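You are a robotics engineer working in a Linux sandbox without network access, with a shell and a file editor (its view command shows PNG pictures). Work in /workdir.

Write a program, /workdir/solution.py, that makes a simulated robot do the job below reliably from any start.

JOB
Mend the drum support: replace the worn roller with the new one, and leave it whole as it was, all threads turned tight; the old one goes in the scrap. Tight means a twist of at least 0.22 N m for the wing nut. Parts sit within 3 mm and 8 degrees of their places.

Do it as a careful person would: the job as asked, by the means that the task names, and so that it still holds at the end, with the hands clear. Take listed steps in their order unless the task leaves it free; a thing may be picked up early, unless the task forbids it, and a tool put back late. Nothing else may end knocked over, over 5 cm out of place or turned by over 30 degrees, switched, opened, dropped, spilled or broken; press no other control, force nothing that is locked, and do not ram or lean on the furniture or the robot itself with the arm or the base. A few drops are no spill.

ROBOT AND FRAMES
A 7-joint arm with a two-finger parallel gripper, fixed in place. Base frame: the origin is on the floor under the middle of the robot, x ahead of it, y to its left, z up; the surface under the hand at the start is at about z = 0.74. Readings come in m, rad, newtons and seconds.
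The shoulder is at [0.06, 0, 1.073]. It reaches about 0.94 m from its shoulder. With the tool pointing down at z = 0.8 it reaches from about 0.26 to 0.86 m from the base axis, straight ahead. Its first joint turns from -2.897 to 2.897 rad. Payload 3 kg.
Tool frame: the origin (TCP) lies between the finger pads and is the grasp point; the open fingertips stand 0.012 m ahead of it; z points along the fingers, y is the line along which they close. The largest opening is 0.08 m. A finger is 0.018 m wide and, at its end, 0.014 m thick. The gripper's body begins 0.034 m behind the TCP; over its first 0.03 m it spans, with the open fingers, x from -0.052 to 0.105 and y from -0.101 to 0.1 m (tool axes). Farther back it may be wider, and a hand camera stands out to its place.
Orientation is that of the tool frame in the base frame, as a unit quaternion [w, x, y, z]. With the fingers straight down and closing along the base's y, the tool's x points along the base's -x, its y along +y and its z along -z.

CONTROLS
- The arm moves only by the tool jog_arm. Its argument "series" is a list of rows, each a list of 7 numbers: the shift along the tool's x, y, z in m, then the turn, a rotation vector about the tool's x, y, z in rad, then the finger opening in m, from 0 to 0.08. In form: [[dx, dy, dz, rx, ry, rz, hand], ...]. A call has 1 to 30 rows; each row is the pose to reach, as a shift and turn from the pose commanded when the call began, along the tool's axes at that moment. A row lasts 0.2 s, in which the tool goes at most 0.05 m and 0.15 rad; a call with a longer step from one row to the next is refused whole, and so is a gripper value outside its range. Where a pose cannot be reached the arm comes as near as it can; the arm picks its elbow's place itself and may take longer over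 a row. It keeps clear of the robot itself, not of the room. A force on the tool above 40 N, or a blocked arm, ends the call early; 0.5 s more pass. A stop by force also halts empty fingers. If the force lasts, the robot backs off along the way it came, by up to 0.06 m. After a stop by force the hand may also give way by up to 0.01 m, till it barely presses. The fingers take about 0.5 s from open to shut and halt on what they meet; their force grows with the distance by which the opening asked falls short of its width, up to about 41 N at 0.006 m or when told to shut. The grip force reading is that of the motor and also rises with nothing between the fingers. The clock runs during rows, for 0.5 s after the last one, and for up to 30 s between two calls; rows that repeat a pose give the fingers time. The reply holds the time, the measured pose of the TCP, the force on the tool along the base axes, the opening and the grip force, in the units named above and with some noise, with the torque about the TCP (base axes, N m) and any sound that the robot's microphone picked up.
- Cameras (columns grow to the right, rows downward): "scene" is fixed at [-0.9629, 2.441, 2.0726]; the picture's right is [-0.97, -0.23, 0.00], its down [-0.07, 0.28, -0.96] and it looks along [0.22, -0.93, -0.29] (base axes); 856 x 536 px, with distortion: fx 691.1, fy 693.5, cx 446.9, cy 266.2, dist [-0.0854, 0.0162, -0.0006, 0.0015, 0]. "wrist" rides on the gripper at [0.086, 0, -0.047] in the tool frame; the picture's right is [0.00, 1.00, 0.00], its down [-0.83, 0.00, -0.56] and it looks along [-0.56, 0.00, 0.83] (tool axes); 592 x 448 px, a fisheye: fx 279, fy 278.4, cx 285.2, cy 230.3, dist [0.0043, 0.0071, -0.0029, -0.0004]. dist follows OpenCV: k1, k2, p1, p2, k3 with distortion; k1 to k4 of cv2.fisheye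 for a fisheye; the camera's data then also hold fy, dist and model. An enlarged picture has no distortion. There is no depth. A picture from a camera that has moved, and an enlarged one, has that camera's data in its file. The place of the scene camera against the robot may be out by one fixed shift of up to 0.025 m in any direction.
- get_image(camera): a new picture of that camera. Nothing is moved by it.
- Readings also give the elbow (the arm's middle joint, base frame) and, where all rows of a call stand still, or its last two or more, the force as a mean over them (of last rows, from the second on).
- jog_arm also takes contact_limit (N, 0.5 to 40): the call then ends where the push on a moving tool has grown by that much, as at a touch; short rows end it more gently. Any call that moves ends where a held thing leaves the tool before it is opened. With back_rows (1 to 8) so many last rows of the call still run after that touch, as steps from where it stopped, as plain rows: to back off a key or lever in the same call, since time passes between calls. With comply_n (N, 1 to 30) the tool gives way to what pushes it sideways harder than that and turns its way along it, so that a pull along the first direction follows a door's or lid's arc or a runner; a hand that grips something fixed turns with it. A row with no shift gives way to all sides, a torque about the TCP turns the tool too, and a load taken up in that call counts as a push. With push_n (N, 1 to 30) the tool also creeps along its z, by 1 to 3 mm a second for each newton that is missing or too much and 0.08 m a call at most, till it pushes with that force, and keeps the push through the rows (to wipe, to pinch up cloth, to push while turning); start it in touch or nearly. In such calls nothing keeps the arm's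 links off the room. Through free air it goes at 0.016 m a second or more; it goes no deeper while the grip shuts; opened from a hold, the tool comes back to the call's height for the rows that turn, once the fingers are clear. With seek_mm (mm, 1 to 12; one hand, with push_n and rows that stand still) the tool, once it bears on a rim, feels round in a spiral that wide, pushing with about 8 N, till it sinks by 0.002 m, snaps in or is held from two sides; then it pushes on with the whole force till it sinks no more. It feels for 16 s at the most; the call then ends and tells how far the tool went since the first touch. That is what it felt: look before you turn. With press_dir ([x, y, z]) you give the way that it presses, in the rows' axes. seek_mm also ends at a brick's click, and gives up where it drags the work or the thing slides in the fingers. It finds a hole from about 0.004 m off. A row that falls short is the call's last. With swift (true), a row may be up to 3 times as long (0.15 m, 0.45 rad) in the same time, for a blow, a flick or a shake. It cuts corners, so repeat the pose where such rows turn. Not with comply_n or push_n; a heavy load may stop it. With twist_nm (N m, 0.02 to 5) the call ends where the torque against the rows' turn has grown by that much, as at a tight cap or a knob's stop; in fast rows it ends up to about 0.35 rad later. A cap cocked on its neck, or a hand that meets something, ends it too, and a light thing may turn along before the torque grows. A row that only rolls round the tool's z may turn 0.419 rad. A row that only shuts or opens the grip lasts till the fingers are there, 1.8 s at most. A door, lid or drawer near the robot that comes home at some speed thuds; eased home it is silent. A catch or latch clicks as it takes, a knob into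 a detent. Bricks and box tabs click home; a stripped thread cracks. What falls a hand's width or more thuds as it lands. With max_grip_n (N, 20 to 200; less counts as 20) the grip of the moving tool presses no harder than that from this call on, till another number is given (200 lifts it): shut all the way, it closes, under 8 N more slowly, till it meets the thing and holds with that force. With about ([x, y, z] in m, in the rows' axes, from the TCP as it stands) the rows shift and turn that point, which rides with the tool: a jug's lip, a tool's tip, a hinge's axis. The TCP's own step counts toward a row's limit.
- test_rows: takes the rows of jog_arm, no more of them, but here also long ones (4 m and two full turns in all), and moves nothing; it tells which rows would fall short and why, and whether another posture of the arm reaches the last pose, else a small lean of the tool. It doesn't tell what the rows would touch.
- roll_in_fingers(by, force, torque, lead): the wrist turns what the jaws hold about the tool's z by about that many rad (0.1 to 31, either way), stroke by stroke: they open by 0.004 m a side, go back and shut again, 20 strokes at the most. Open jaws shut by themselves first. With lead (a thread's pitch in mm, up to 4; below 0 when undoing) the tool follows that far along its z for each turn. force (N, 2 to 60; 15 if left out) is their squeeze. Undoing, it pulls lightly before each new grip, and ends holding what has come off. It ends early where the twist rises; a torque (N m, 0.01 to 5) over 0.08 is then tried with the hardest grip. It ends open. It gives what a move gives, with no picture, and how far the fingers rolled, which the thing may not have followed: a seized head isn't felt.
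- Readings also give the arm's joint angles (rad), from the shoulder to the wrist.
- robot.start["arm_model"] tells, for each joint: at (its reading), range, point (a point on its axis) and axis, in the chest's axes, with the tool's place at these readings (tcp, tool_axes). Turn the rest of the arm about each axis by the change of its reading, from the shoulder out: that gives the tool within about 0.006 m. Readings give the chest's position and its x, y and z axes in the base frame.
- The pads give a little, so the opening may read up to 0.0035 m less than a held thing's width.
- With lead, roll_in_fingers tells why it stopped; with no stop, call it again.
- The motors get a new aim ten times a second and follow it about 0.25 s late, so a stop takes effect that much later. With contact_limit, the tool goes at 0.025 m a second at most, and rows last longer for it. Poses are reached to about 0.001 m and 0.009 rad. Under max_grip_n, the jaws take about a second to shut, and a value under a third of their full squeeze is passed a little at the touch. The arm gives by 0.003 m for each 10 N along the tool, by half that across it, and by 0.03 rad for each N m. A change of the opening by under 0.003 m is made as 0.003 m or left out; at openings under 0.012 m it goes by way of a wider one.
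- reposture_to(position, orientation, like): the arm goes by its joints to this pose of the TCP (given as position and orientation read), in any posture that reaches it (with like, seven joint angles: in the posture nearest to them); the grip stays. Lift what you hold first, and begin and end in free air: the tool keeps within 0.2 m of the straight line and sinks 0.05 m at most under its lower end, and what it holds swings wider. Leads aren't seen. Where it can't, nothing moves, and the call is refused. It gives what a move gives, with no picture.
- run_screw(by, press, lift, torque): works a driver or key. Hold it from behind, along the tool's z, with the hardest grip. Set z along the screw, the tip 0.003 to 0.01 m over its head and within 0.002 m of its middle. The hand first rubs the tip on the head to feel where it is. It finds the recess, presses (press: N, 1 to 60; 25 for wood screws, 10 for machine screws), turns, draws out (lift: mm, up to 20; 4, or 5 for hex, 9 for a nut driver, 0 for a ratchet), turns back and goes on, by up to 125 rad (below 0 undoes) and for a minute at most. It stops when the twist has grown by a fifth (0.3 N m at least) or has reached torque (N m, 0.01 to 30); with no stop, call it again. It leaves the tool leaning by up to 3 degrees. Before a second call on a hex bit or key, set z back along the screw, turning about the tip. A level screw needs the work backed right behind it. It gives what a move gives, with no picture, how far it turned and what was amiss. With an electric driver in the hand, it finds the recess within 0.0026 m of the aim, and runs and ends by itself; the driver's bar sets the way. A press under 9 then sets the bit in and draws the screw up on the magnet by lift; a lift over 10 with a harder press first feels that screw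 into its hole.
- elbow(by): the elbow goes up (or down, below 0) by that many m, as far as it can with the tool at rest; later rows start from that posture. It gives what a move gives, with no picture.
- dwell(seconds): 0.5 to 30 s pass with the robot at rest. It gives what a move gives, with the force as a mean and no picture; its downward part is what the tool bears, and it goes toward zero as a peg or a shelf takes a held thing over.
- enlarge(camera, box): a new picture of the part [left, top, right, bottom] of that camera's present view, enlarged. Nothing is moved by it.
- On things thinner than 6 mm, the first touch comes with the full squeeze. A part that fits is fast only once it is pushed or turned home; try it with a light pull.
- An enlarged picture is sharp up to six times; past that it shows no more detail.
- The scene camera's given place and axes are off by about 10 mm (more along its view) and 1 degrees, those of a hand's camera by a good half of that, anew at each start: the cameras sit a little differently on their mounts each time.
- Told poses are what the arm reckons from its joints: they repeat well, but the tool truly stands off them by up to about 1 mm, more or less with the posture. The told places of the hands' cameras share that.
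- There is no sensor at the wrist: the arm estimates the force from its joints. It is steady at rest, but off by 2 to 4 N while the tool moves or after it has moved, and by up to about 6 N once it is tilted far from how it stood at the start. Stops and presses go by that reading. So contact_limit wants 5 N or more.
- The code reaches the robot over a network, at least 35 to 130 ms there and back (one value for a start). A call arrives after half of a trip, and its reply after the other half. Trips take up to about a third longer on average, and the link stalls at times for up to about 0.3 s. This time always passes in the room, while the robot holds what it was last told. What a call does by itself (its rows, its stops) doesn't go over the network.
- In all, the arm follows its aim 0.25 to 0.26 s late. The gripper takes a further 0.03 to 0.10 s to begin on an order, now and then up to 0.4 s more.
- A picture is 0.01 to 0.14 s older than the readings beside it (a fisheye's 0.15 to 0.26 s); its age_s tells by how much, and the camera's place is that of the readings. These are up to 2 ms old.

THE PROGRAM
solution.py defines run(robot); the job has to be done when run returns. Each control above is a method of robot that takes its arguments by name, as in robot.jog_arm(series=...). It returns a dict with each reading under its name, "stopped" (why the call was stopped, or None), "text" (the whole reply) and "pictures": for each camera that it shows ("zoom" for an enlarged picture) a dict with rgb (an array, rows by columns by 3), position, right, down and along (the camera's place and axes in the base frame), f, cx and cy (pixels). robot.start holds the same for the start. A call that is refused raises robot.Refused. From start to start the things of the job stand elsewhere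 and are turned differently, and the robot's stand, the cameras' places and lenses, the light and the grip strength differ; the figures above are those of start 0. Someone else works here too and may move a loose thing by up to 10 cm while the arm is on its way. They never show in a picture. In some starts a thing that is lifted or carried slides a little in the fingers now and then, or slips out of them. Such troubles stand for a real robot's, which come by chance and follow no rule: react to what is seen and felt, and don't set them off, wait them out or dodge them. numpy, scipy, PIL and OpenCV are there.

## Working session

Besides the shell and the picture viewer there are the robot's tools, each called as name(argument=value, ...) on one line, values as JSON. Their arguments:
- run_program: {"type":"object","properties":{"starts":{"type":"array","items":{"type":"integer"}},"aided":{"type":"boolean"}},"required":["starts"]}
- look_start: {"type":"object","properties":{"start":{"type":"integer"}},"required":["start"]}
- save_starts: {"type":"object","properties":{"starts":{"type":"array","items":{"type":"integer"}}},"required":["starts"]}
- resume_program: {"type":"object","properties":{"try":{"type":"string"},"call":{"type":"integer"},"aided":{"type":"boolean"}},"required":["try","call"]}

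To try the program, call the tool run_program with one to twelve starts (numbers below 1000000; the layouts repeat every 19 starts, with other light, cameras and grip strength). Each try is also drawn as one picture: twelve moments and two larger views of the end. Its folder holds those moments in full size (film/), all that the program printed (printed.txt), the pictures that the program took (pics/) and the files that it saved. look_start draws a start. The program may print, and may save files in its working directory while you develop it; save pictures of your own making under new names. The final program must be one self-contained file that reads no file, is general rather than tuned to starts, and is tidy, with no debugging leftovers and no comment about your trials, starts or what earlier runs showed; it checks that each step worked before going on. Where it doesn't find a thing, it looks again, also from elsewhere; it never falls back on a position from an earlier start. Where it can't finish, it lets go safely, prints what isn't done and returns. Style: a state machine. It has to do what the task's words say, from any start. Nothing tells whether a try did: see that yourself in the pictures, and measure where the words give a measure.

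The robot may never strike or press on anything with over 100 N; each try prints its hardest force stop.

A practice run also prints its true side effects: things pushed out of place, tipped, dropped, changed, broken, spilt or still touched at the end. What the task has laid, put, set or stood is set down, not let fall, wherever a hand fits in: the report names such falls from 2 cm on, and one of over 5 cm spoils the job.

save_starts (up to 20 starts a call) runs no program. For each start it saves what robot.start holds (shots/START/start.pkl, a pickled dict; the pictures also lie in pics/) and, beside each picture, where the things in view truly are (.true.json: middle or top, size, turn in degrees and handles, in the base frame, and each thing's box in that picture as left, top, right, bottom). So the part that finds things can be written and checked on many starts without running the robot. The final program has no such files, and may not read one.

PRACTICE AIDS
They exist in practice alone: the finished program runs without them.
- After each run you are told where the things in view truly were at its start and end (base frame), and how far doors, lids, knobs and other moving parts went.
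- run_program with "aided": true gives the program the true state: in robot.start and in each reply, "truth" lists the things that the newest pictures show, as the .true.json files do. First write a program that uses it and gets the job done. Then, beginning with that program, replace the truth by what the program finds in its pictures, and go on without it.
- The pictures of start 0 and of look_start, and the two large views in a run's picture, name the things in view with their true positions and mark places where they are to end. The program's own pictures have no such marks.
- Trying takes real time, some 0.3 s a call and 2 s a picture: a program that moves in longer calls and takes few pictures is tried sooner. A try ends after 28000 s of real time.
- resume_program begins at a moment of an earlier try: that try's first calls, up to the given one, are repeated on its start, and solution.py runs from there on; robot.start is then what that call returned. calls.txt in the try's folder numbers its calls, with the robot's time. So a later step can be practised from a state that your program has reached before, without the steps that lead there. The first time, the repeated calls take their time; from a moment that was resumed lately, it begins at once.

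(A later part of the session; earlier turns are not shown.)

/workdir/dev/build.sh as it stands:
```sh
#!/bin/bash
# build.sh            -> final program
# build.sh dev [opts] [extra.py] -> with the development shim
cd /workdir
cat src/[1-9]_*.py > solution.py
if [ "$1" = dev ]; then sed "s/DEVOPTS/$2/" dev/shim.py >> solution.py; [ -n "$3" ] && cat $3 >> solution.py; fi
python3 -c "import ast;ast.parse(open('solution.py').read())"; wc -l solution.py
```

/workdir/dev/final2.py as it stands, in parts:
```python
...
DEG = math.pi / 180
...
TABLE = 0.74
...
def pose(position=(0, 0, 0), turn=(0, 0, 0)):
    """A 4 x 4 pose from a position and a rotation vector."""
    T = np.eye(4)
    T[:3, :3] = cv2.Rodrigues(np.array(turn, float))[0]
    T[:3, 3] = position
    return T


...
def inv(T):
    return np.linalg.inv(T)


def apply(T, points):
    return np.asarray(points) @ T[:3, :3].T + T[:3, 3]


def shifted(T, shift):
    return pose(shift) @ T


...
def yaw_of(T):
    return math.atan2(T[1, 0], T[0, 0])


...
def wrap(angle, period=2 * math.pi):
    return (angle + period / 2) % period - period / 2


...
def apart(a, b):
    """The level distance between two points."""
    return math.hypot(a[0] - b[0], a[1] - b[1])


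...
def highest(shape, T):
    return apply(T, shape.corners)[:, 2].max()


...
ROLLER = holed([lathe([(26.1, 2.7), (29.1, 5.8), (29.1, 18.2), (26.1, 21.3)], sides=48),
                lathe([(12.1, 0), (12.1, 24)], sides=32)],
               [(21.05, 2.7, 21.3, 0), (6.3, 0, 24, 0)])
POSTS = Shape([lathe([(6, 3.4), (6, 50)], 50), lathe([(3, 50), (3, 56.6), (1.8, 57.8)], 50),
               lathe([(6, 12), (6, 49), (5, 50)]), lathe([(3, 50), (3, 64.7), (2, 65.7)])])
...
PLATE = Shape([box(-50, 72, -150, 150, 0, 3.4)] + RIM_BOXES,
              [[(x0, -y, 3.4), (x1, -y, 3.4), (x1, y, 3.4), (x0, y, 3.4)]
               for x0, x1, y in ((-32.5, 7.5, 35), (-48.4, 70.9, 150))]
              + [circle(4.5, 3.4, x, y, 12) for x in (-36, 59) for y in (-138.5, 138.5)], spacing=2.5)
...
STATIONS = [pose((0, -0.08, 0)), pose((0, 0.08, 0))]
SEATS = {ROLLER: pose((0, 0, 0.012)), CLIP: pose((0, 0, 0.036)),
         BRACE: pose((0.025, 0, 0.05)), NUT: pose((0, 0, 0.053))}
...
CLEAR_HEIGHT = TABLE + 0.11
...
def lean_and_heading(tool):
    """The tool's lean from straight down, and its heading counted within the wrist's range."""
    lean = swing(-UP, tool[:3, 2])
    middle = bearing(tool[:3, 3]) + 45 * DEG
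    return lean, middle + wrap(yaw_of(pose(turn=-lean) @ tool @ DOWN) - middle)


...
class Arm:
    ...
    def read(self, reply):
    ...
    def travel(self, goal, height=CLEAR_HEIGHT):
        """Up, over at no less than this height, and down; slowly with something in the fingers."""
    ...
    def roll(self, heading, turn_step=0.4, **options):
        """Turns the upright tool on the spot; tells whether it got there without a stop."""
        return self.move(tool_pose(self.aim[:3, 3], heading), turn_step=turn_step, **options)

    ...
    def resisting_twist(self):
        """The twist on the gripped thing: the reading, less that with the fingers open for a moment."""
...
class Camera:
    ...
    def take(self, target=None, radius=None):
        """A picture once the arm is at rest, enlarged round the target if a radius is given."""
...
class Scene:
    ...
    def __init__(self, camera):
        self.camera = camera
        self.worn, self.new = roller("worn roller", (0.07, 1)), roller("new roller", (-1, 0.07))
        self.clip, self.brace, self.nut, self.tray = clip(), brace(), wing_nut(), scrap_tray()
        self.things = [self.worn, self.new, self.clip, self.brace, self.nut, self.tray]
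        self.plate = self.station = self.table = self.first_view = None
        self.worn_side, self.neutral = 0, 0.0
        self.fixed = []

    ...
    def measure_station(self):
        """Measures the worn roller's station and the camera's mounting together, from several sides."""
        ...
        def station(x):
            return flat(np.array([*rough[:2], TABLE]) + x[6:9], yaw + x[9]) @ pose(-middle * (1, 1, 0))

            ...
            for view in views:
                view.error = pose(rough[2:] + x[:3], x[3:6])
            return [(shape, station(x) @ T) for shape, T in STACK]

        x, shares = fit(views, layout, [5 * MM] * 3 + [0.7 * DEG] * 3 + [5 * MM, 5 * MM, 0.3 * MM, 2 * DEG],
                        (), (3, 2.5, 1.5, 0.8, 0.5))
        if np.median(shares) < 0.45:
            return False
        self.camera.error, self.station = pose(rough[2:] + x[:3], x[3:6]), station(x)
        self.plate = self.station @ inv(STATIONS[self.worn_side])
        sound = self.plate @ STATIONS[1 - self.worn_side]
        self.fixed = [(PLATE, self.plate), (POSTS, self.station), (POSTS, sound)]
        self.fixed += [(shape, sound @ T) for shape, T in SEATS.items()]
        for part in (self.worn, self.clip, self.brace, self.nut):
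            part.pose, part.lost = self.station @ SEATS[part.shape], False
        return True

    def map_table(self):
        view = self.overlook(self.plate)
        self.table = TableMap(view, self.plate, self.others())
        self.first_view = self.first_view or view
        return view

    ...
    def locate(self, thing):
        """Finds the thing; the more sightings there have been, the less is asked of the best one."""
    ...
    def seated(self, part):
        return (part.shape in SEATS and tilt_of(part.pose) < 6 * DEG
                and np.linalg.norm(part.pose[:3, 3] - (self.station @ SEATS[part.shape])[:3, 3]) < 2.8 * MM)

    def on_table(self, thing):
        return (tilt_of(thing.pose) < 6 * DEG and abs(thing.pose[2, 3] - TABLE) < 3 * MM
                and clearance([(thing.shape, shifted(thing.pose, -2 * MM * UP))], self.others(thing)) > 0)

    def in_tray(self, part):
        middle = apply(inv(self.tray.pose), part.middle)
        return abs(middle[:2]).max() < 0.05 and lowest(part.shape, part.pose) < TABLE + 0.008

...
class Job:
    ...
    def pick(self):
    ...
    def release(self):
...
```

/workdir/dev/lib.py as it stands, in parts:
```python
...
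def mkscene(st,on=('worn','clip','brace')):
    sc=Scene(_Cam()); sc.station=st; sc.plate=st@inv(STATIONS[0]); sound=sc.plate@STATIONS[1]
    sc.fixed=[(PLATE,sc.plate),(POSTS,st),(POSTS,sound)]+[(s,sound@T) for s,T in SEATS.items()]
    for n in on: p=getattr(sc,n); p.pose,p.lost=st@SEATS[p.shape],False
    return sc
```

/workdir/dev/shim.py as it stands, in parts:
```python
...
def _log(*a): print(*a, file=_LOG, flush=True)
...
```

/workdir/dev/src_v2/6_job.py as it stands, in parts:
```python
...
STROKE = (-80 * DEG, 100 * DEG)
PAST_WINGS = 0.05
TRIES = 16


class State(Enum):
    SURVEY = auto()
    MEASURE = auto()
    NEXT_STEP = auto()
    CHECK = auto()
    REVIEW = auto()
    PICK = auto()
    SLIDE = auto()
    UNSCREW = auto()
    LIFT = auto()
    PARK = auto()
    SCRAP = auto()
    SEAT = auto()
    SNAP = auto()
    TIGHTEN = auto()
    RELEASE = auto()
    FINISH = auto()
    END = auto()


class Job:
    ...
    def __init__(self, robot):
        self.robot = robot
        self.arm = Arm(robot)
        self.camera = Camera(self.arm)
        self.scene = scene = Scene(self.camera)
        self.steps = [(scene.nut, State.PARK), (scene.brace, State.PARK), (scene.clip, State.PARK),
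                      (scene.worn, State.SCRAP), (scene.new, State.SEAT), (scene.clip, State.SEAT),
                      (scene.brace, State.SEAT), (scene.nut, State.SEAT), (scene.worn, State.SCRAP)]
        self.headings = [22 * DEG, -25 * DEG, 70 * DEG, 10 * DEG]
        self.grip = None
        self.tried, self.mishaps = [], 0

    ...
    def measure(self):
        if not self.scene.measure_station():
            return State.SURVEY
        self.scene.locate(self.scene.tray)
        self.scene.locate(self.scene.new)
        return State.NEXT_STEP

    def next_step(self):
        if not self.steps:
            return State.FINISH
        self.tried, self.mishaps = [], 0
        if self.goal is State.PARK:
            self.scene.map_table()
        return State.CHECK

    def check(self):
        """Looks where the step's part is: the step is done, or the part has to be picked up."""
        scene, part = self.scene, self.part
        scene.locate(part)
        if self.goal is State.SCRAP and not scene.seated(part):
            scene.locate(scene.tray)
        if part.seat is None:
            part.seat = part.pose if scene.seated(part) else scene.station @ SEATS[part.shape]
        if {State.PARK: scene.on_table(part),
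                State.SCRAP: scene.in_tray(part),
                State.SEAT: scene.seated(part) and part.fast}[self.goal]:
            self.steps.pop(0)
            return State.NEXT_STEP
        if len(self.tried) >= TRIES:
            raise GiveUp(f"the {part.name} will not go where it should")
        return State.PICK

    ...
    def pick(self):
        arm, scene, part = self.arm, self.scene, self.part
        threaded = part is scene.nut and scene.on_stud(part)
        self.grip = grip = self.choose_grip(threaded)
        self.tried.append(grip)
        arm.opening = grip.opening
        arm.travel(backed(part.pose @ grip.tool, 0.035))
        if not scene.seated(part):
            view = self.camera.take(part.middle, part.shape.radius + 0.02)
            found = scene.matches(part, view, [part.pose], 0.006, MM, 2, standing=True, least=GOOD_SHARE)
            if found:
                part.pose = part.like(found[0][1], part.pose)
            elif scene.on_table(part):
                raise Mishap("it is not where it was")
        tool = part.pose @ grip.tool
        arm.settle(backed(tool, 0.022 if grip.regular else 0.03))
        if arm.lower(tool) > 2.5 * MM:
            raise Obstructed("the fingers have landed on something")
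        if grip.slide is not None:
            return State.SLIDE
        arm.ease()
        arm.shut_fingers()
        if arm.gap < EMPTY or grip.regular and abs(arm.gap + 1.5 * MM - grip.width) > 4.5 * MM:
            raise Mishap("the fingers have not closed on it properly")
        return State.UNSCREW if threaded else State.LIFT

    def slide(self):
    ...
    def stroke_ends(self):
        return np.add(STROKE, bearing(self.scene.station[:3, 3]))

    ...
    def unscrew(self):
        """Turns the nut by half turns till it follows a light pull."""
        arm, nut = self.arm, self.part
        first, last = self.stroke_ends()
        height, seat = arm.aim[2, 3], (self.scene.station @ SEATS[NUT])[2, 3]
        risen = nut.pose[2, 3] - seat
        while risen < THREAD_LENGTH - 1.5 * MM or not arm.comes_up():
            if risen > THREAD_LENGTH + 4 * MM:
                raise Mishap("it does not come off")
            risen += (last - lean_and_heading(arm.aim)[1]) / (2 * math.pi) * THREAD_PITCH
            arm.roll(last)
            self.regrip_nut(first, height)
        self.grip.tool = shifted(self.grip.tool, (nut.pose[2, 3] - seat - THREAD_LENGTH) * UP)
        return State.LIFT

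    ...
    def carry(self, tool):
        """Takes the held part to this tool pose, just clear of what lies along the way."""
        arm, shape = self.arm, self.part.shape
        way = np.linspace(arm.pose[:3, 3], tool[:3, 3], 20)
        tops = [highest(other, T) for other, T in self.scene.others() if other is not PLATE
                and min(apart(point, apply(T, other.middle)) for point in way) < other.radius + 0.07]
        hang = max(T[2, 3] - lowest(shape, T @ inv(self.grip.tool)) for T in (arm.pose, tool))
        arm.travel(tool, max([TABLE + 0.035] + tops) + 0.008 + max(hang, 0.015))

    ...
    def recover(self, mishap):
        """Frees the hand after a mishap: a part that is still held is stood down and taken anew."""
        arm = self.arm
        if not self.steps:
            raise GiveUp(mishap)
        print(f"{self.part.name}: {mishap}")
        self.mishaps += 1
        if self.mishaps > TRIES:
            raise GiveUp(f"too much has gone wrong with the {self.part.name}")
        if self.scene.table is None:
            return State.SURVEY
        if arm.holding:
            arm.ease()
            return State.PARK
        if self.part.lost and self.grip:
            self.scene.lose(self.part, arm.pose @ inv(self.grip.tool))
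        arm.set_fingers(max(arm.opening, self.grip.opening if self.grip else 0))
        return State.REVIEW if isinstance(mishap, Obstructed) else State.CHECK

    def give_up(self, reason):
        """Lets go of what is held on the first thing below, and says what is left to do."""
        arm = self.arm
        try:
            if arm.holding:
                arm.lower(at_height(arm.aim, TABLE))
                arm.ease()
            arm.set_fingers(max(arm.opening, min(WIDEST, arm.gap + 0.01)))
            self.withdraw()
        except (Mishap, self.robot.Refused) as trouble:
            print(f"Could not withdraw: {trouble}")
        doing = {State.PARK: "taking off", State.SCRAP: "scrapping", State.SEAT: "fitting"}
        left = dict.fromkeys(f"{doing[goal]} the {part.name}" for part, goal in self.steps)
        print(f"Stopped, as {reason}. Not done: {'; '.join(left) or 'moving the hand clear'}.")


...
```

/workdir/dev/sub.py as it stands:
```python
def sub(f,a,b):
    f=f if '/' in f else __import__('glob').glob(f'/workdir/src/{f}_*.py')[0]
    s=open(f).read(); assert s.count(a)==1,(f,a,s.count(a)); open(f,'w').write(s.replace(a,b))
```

View /tmp/m.png

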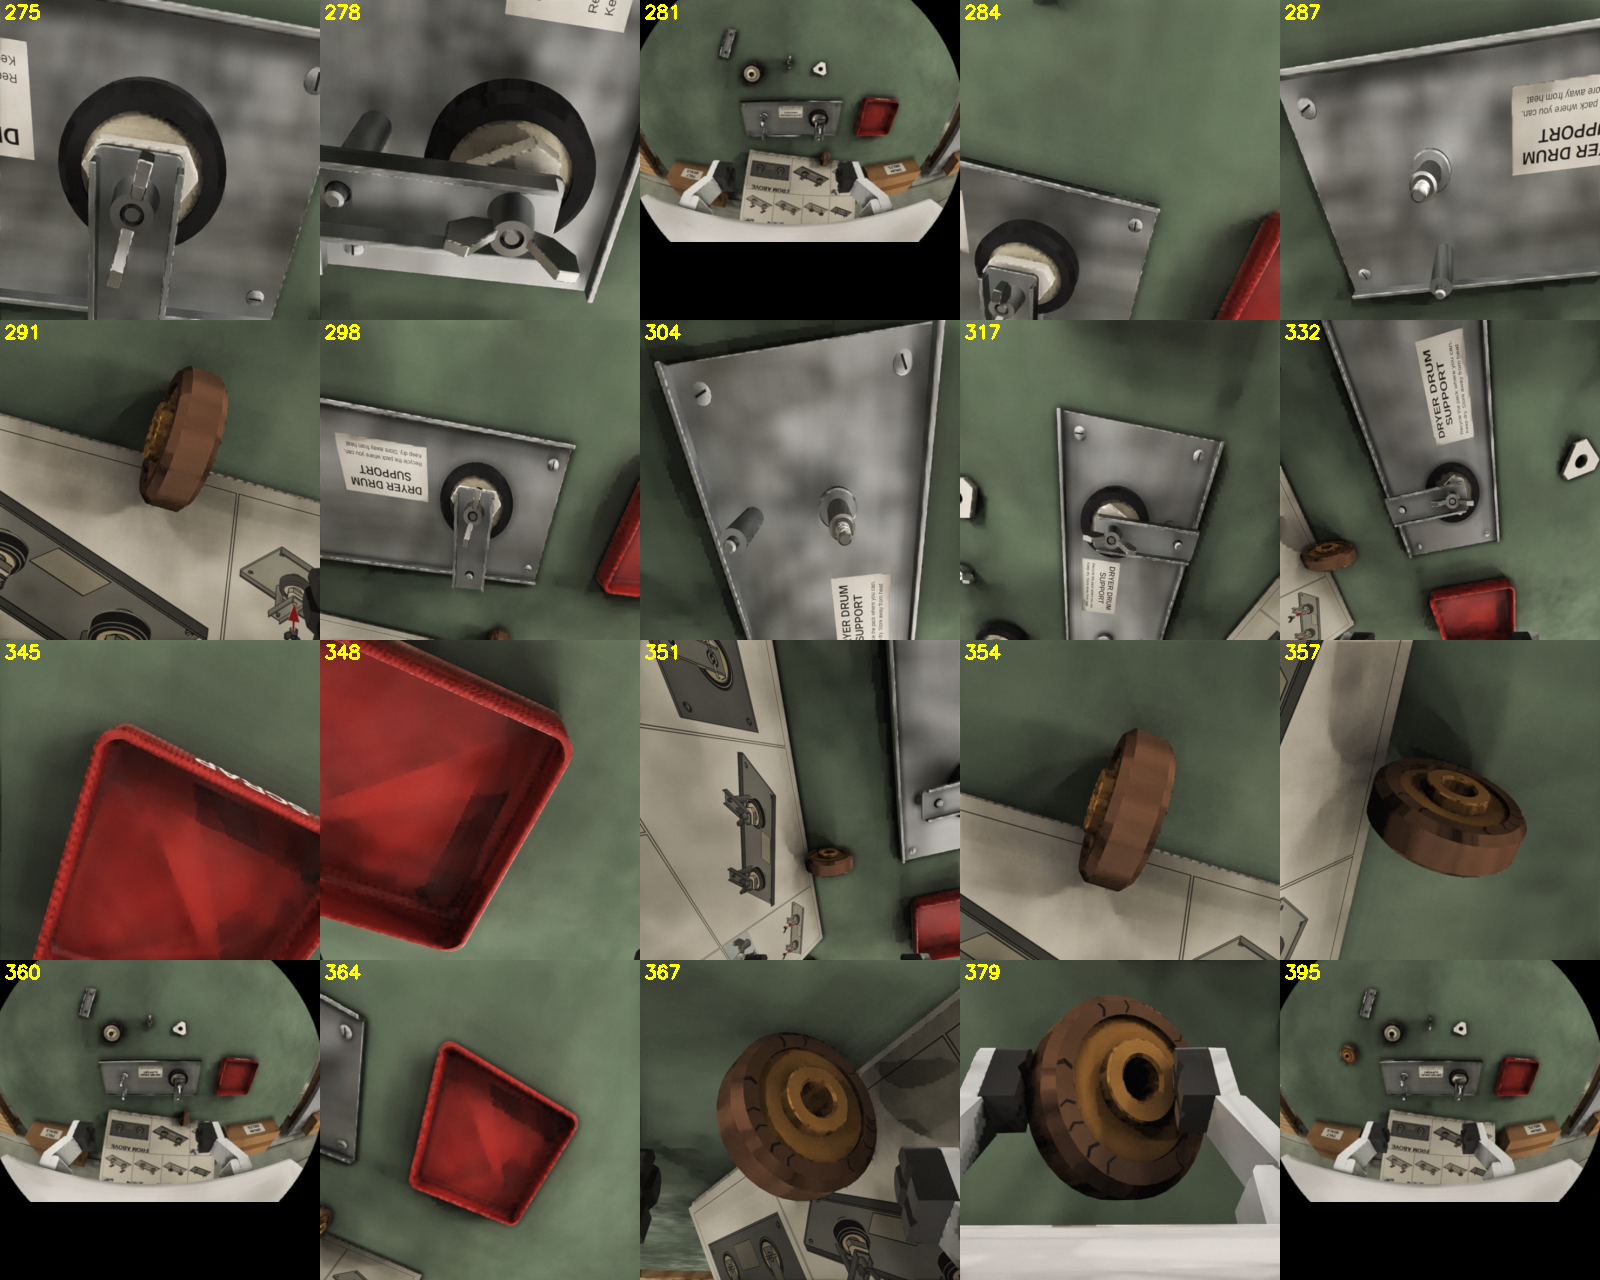

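```bash
cd /workdir; python3 - <<'E'
exec(open('dev/sub.py').read())
sub('5','self.plate = self.station = self.table = self.first_view = None','self.plate = self.station = self.other_station = self.table = self.first_view = None')
sub('5','''        self.camera.error, self.station = pose(rough[2:] + x[:3], x[3:6]), station(x)
        self.plate = self.station @ inv(STATIONS[self.worn_side])
        sound = self.plate @ STATIONS[1 - self.worn_side]
        self.fixed = [(PLATE, self.plate), (POSTS, self.station), (POSTS, sound)]
        self.fixed += [(shape, sound @ T) for shape, T in SEATS.items()]
        for part in (self.worn, self.clip, self.brace, self.nut):
            part.pose, part.lost = self.station @ SEATS[part.shape], False
        return True
''','''        self.camera.error = pose(rough[2:] + x[:3], x[3:6])
        self.plate = station(x) @ inv(STATIONS[self.worn_side])
        self.worn.pose, self.worn.lost = station(x) @ SEATS[ROLLER], False
        self.turn_to(self.worn_side)
        return True

    def turn_to(self, side):
        """Makes this side's station the place of work, and its clip, brace and nut the ones that are meant."""
        self.station, self.other_station = self.plate @ STATIONS[side], self.plate @ STATIONS[1 - side]
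        self.fixed = [(PLATE, self.plate), (POSTS, self.station), (POSTS, self.other_station),
                      (ROLLER, self.plate @ STATIONS[1 - self.worn_side] @ SEATS[ROLLER])]
        for part in (self.clip, self.brace, self.nut):
            part.pose, part.lost = self.station @ SEATS[part.shape], False
            self.fixed.append((part.shape, self.other_station @ SEATS[part.shape]))

    def sound_nut_yaw(self):
        """Turns to the station with the sound roller and measures how its wing nut stands."""
        self.turn_to(1 - self.worn_side)
        self.locate(self.nut)
        return yaw_of(self.nut.pose)
''')
sub('6','''    REVIEW = auto()
''','''    REVIEW = auto()
    INSPECT = auto()
''')
sub('6','''(scene.nut, State.SEAT), (scene.worn, State.SCRAP)]
''','''(scene.nut, State.SEAT), (scene.worn, State.SCRAP),
                      (scene.nut, State.INSPECT)]
''')
sub('6','''        self.grip = None
''','''        self.grip = self.sound_nut_yaw = None
''')
sub('6','''        if not self.scene.measure_station():
            return State.SURVEY
        self.scene.locate(self.scene.tray)
        self.scene.locate(self.scene.new)
        return State.NEXT_STEP
''','''        scene = self.scene
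        if not scene.measure_station():
            return State.SURVEY
        scene.locate(scene.tray)
        scene.locate(scene.new)
        self.sound_nut_yaw = scene.sound_nut_yaw()
        scene.turn_to(scene.worn_side)
        return State.NEXT_STEP
''')
sub('6','''            self.scene.map_table()
        return State.CHECK

    def check''','''            self.scene.map_table()
        return State.INSPECT if self.goal is State.INSPECT else State.CHECK

    def inspect(self):
        """The sound station's wing nut has to be tightened again if something has knocked it round."""
        self.part.fast = abs(wrap(self.scene.sound_nut_yaw() - self.sound_nut_yaw, math.pi)) < 3 * DEG
        if not self.part.fast:
            print("other wing nut: it has been turned")
        return State.CHECK

    def check''')
sub('6','''        if {State.PARK: scene.on_table(part),
                State.SCRAP: scene.in_tray(part),
                State.SEAT: scene.seated(part) and part.fast}[self.goal]:
''','''        if {State.PARK: scene.on_table, State.SCRAP: scene.in_tray}.get(self.goal, scene.fitted)(part):
''')
sub('5','''    def on_table(self, thing):''','''    def fitted(self, part):
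        return self.seated(part) and part.fast

    def on_table(self, thing):''')
sub('6','''        return State.UNSCREW if threaded else State.LIFT
''','''        if not threaded:
            return State.LIFT
        return State.TIGHTEN if self.goal is State.INSPECT else State.UNSCREW
''')
sub('6','''        """Takes the held part to this tool pose, just clear of what lies along the way."""
        arm, shape = self.arm, self.part.shape
        way = np.linspace(arm.pose[:3, 3], tool[:3, 3], 20)
''','''        """Takes the held part to this tool pose: round the other station, and just clear of what is on the way."""
        arm, shape, other_station = self.arm, self.part.shape, self.scene.other_station
        gaps = [apart(point, other_station[:3, 3]) for point in np.linspace(arm.pose[:3, 3], tool[:3, 3], 20)]
        if min(gaps) < DETOUR / 2 and min(gaps[0], gaps[-1]) > DETOUR + 0.02:
            beside = apply(other_station, (-DETOUR, 0, CLEAR_HEIGHT - TABLE))
            arm.travel(shifted(arm.aim, beside - arm.aim[:3, 3]))
        way = np.linspace(arm.pose[:3, 3], tool[:3, 3], 20)
''')
sub('6','PAST_WINGS = 0.05\n','PAST_WINGS = 0.05\nDETOUR = 0.09\n')
sub('6','''        if self.scene.table is None:
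            return State.SURVEY''','''        if self.sound_nut_yaw is None:
            return State.SURVEY''')
sub('6','''        doing = {State.PARK: "taking off", State.SCRAP: "scrapping", State.SEAT: "fitting"}
        left = dict.fromkeys(f"{doing[goal]} the {part.name}" for part, goal in self.steps)''','''        doing = {State.PARK: "taking off the", State.SCRAP: "scrapping the", State.SEAT: "fitting the",
                 State.INSPECT: "checking the other"}
        left = dict.fromkeys(f"{doing[goal]} {part.name}" for part, goal in self.steps)''')
sub('6','''        first, last = self.stroke_ends()
        height = highest(''','''        first, _ = self.stroke_ends()
        height = highest(''')
E
grep -n "self.goal\|\.seat\b" src/6_job.py; sed -i 's/sc=Scene(_Cam()); sc.station=st;/sc=Scene(_Cam()); sc.station=st; sc.other_station=st@pose((0,.16,0));/' dev/lib.py
```

```text
278:        if self.goal is State.PARK:
280:        return State.INSPECT if self.goal is State.INSPECT else State.CHECK
293:        if self.goal is State.SCRAP and not scene.seated(part):
295:        if part.seat is None:
296:            part.seat = part.pose if scene.seated(part) else scene.station @ SEATS[part.shape]
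297:        if {State.PARK: scene.on_table, State.SCRAP: scene.in_tray}.get(self.goal, scene.fitted)(part):
354:        return State.TIGHTEN if self.goal is State.INSPECT else State.UNSCREW
398:            return self.goal
```

```bash
cd /workdir; cat > dev/inj_knock.py <<'E'
def INJECT(job,R,wrapm):
    k=int(R.start['pictures']['wrist']['rgb'].astype(int).sum())%6; ang=[10,45,80,130,170,-12][k]
    job.steps=job.steps[-1:]; ns=job.next_step; done=[]
    def next_step():
        if not done:
            done.append(1); arm=job.arm; job.scene.sound_nut_yaw(); job.part.seat=job.part.pose; job.pick()
            if ang<0:
                for _ in range(4): arm.roll(lean_and_heading(arm.aim)[1]-3*DEG); arm.resisting_twist(); job.camera.take(); _log('  yaw',[t['yaw'] for t in R.truth if t['name']=='wing nut'])
            else: arm.roll(lean_and_heading(arm.aim)[1]+ang*DEG)
            job.release(); job.scene.turn_to(job.scene.worn_side); print('KNOCKED',ang)
        return ns()
    job.next_step=next_step
E
dev/build.sh dev "save=1" dev/inj_knock.py
```

```text
1896 solution.py
```

run_program(starts=[81,89,92,97,71,72], aided=true)

```text
start 81: the program ran to its end; ended at 191 s after 122 calls; force stops 0; side effects: none; picture: runs/038_start81/film.png
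truly, at the start (base frame, m): roller middle [0.61, 0.03, 0.764], turned -90.0 degrees; shaft brace middle [0.635, 0.03, 0.795], turned -90.0 degrees; roller middle [0.539, -0.312, 0.752], turned -163.0 degrees; shaft brace middle [0.635, -0.13, 0.795], turned -90.0 degrees; triangle clip middle [0.613, 0.03, 0.78], turned -90.0 degrees; wing nut middle [0.61, 0.03, 0.805], turned -90.0 degrees; triangle clip middle [0.613, -0.13, 0.78], turned -90.0 degrees; wing nut middle [0.61, -0.13, 0.805], turned -90.0 degrees; worn roller middle [0.61, -0.13, 0.764], turned -90.0 degrees; scrap top [0.61, 0.23, 0.744], turned -90.0 degrees
truly, at the end (base frame, m): roller middle [0.61, 0.03, 0.764], turned -90.0 degrees; shaft brace middle [0.635, 0.03, 0.795], turned -90.0 degrees; shaft brace middle [0.635, -0.13, 0.795], turned -90.0 degrees; triangle clip middle [0.613, 0.03, 0.78], turned -90.0 degrees; wing nut middle [0.61, 0.03, 0.805], turned -135.0 degrees; triangle clip middle [0.613, -0.13, 0.78], turned -90.0 degrees; wing nut middle [0.61, -0.13, 0.805], turned -90.0 degrees; worn roller middle [0.61, -0.13, 0.764], turned -90.0 degrees; scrap top [0.61, 0.23, 0.744], turned -90.0 degrees; leaflet middle [0.822, 0.004, 0.873], turned -94.0 degrees; scrap tray middle [0.61, 0.23, 0.754], turned -90.0 degrees
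KNOCKED 130
other wing nut: it has been turned
The new roller is fitted and made fast; the worn one is in the scrap tray.
calls 122 pics 26 t 191.2

start 89: the program ran to its end; ended at 193 s after 129 calls; force stops 0; side effects: none; picture: runs/038_start89/film.png
truly, at the start (base frame, m): roller middle [0.516, 0.629, 0.764], turned -45.0 degrees; shaft brace middle [0.534, 0.647, 0.795], turned -45.0 degrees; roller middle [0.721, 0.396, 0.752], turned 51.0 degrees; shaft brace middle [0.647, 0.534, 0.795], turned -45.0 degrees; triangle clip middle [0.518, 0.631, 0.78], turned -45.0 degrees; wing nut middle [0.516, 0.629, 0.805], turned -45.0 degrees; triangle clip middle [0.631, 0.518, 0.78], turned -45.0 degrees; wing nut middle [0.629, 0.516, 0.805], turned -45.0 degrees; worn roller middle [0.629, 0.516, 0.764], turned -45.0 degrees; scrap top [0.375, 0.771, 0.744], turned -45.0 degrees
truly, at the end (base frame, m): roller middle [0.516, 0.629, 0.764], turned -45.0 degrees; shaft brace middle [0.534, 0.647, 0.795], turned -45.0 degrees; roller middle [0.721, 0.396, 0.752], turned 51.0 degrees; shaft brace middle [0.647, 0.534, 0.795], turned -45.0 degrees; triangle clip middle [0.518, 0.631, 0.78], turned -45.0 degrees; wing nut middle [0.516, 0.629, 0.805], turned -92.0 degrees; triangle clip middle [0.631, 0.518, 0.78], turned -45.0 degrees; wing nut middle [0.629, 0.516, 0.805], turned -45.0 degrees; worn roller middle [0.629, 0.516, 0.764], turned -45.0 degrees; scrap top [0.375, 0.771, 0.744], turned -45.0 degrees; scrap tray middle [0.375, 0.771, 0.754], turned -45.0 degrees; leaflet middle [0.721, 0.809, 0.873], turned -33.0 degrees
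KNOCKED 10
other wing nut: it has been turned
The new roller is fitted and made fast; the worn one is in the scrap tray.
calls 129 pics 26 t 192.9

start 92: the program ran to its end; ended at 193 s after 130 calls; force stops 0; side effects: none; picture: runs/038_start92/film.png
truly, at the start (base frame, m): roller middle [0.71, -0.02, 0.764], turned -90.0 degrees; shaft brace middle [0.735, -0.02, 0.795], turned -90.0 degrees; roller middle [0.564, -0.307, 0.752], turned -97.0 degrees; shaft brace middle [0.735, -0.18, 0.795], turned -90.0 degrees; triangle clip middle [0.713, -0.02, 0.78], turned -90.0 degrees; wing nut middle [0.71, -0.02, 0.805], turned -90.0 degrees; triangle clip middle [0.712, -0.18, 0.78], turned -90.0 degrees; wing nut middle [0.71, -0.18, 0.805], turned -90.0 degrees; worn roller middle [0.71, -0.18, 0.764], turned -90.0 degrees; scrap top [0.71, 0.18, 0.744], turned -90.0 degrees; scrap tray middle [0.71, 0.18, 0.754], turned -90.0 degrees
truly, at the end (base frame, m): roller middle [0.71, -0.02, 0.764], turned -90.0 degrees; shaft brace middle [0.735, -0.02, 0.795], turned -90.0 degrees; roller middle [0.564, -0.307, 0.752], turned -97.0 degrees; shaft brace middle [0.735, -0.18, 0.795], turned -90.0 degrees; triangle clip middle [0.713, -0.02, 0.78], turned -90.0 degrees; wing nut middle [0.71, -0.02, 0.805], turned -134.0 degrees; triangle clip middle [0.712, -0.18, 0.78], turned -90.0 degrees; wing nut middle [0.71, -0.18, 0.805], turned -90.0 degrees; worn roller middle [0.71, -0.18, 0.764], turned -90.0 degrees; scrap top [0.71, 0.18, 0.744], turned -90.0 degrees; leaflet middle [0.949, -0.031, 0.873], turned -73.0 degrees; scrap tray middle [0.71, 0.18, 0.754], turned -90.0 degrees
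KNOCKED 170
other wing nut: it has been turned
The new roller is fitted and made fast; the worn one is in the scrap tray.
calls 130 pics 26 t 193.4

start 97: the program ran to its end; ended at 199 s after 132 calls; force stops 0; side effects: none; picture: runs/038_start97/film.png
truly, at the start (base frame, m): roller middle [0.61, 0.13, 0.764], turned -90.0 degrees; shaft brace middle [0.635, 0.13, 0.795], turned -90.0 degrees; roller middle [0.713, -0.167, 0.752], turned -21.0 degrees; shaft brace middle [0.635, -0.03, 0.795], turned -90.0 degrees; triangle clip middle [0.613, 0.13, 0.78], turned -90.0 degrees; wing nut middle [0.61, 0.13, 0.805], turned -90.0 degrees; triangle clip middle [0.613, -0.03, 0.78], turned -90.0 degrees; wing nut middle [0.61, -0.03, 0.805], turned -90.0 degrees; worn roller middle [0.61, -0.03, 0.764], turned -90.0 degrees; scrap top [0.61, 0.33, 0.744], turned -90.0 degrees; scrap tray middle [0.61, 0.33, 0.754], turned -90.0 degrees
truly, at the end (base frame, m): roller middle [0.61, 0.13, 0.764], turned -90.0 degrees; shaft brace middle [0.635, 0.13, 0.795], turned -90.0 degrees; roller middle [0.713, -0.167, 0.752], turned -21.0 degrees; shaft brace middle [0.635, -0.03, 0.795], turned -90.0 degrees; triangle clip middle [0.613, 0.13, 0.78], turned -90.0 degrees; wing nut middle [0.61, 0.13, 0.805], turned -142.0 degrees; triangle clip middle [0.613, -0.03, 0.78], turned -90.0 degrees; wing nut middle [0.61, -0.03, 0.805], turned -90.0 degrees; worn roller middle [0.61, -0.03, 0.764], turned -90.0 degrees; scrap top [0.61, 0.33, 0.744], turned -90.0 degrees; leaflet middle [0.842, 0.123, 0.873], turned -91.0 degrees; scrap tray middle [0.61, 0.33, 0.754], turned -90.0 degrees
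KNOCKED 45
other wing nut: it has been turned
The new roller is fitted and made fast; the worn one is in the scrap tray.
calls 132 pics 26 t 198.9

start 71: the program ran to its end; ended at 156 s after 106 calls; force stops 0; side effects: none; picture: runs/038_start71/film.png
truly, at the start (base frame, m): roller middle [0.516, 0.559, 0.764], turned -45.0 degrees; shaft brace middle [0.534, 0.576, 0.795], turned -45.0 degrees; roller middle [0.374, 0.444, 0.752], turned -37.0 degrees; shaft brace middle [0.647, 0.463, 0.795], turned -45.0 degrees; triangle clip middle [0.518, 0.561, 0.78], turned -45.0 degrees; wing nut middle [0.516, 0.559, 0.805], turned -45.0 degrees; triangle clip middle [0.631, 0.447, 0.78], turned -45.0 degrees; wing nut middle [0.629, 0.446, 0.805], turned -45.0 degrees; worn roller middle [0.629, 0.446, 0.764], turned -45.0 degrees; scrap top [0.375, 0.7, 0.744], turned -45.0 degrees
truly, at the end (base frame, m): roller middle [0.516, 0.559, 0.764], turned -45.0 degrees; shaft brace middle [0.534, 0.576, 0.795], turned -45.0 degrees; roller middle [0.374, 0.444, 0.752], turned -37.0 degrees; shaft brace middle [0.647, 0.463, 0.795], turned -45.0 degrees; triangle clip middle [0.518, 0.561, 0.78], turned -45.0 degrees; wing nut middle [0.516, 0.559, 0.805], turned -48.0 degrees; triangle clip middle [0.631, 0.447, 0.78], turned -45.0 degrees; wing nut middle [0.629, 0.446, 0.805], turned -45.0 degrees; worn roller middle [0.629, 0.446, 0.764], turned -45.0 degrees; scrap top [0.375, 0.7, 0.744], turned -45.0 degrees; leaflet middle [0.755, 0.646, 0.873], turned -44.0 degrees; scrap tray middle [0.375, 0.7, 0.754], turned -45.0 degrees
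KNOCKED -12
The new roller is fitted and made fast; the worn one is in the scrap tray.
calls 106 pics 28 t 155.8

start 72: the program ran to its end; ended at 190 s after 132 calls; force stops 0; side effects: none; picture: runs/038_start72/film.png
truly, at the start (base frame, m): roller middle [0.551, 0.594, 0.764], turned -45.0 degrees; shaft brace middle [0.569, 0.612, 0.795], turned -45.0 degrees; roller middle [0.496, 0.414, 0.752], turned -56.0 degrees; shaft brace middle [0.682, 0.499, 0.795], turned -45.0 degrees; triangle clip middle [0.553, 0.596, 0.78], turned -45.0 degrees; wing nut middle [0.551, 0.594, 0.805], turned -45.0 degrees; triangle clip middle [0.666, 0.483, 0.78], turned -45.0 degrees; wing nut middle [0.665, 0.481, 0.805], turned -45.0 degrees; worn roller middle [0.665, 0.481, 0.764], turned -45.0 degrees; scrap top [0.41, 0.735, 0.744], turned -45.0 degrees
truly, at the end (base frame, m): roller middle [0.551, 0.594, 0.764], turned -45.0 degrees; shaft brace middle [0.569, 0.612, 0.795], turned -45.0 degrees; roller middle [0.496, 0.414, 0.752], turned -56.0 degrees; shaft brace middle [0.682, 0.499, 0.795], turned -45.0 degrees; triangle clip middle [0.553, 0.596, 0.78], turned -45.0 degrees; wing nut middle [0.551, 0.594, 0.805], turned -86.0 degrees; triangle clip middle [0.666, 0.483, 0.78], turned -45.0 degrees; wing nut middle [0.665, 0.481, 0.805], turned -45.0 degrees; worn roller middle [0.665, 0.481, 0.764], turned -45.0 degrees; scrap top [0.41, 0.735, 0.744], turned -45.0 degrees; scrap tray middle [0.41, 0.735, 0.754], turned -45.0 degrees; leaflet middle [0.793, 0.785, 0.873], turned -44.0 degrees
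KNOCKED 130
other wing nut: it has been turned
The new roller is fitted and made fast; the worn one is in the scrap tray.
calls 132 pics 26 t 190.0
```

```bash
cd /workdir && ls && cat dev/build.sh && wc -l src/* && ls runs | tail -20
```

```text
dev
pics
runs
shots
solution.py
src
start0
#!/bin/bash
# build.sh            -> final program
# build.sh dev [opts] [extra.py] -> with the development shim
cd /workdir
cat src/[1-9]_*.py > solution.py
if [ "$1" = dev ]; then sed "s/DEVOPTS/$2/" dev/shim.py >> solution.py; [ -n "$3" ] && cat $3 >> solution.py; fi
python3 -c "import ast;ast.parse(open('solution.py').read())"; wc -l solution.py
  200 src/1_geom.py
  158 src/2_things.py
  214 src/3_view.py
  291 src/4_arm.py
  311 src/5_scene.py
  633 src/6_job.py
 1807 total
036_start98
036_start99
037_start110
037_start111
037_start112
037_start113
037_start114
037_start115
037_start116
037_start117
037_start118
037_start119
037_start120
037_start121
038_start71
038_start72
038_start81
038_start89
038_start92
038_start97
```

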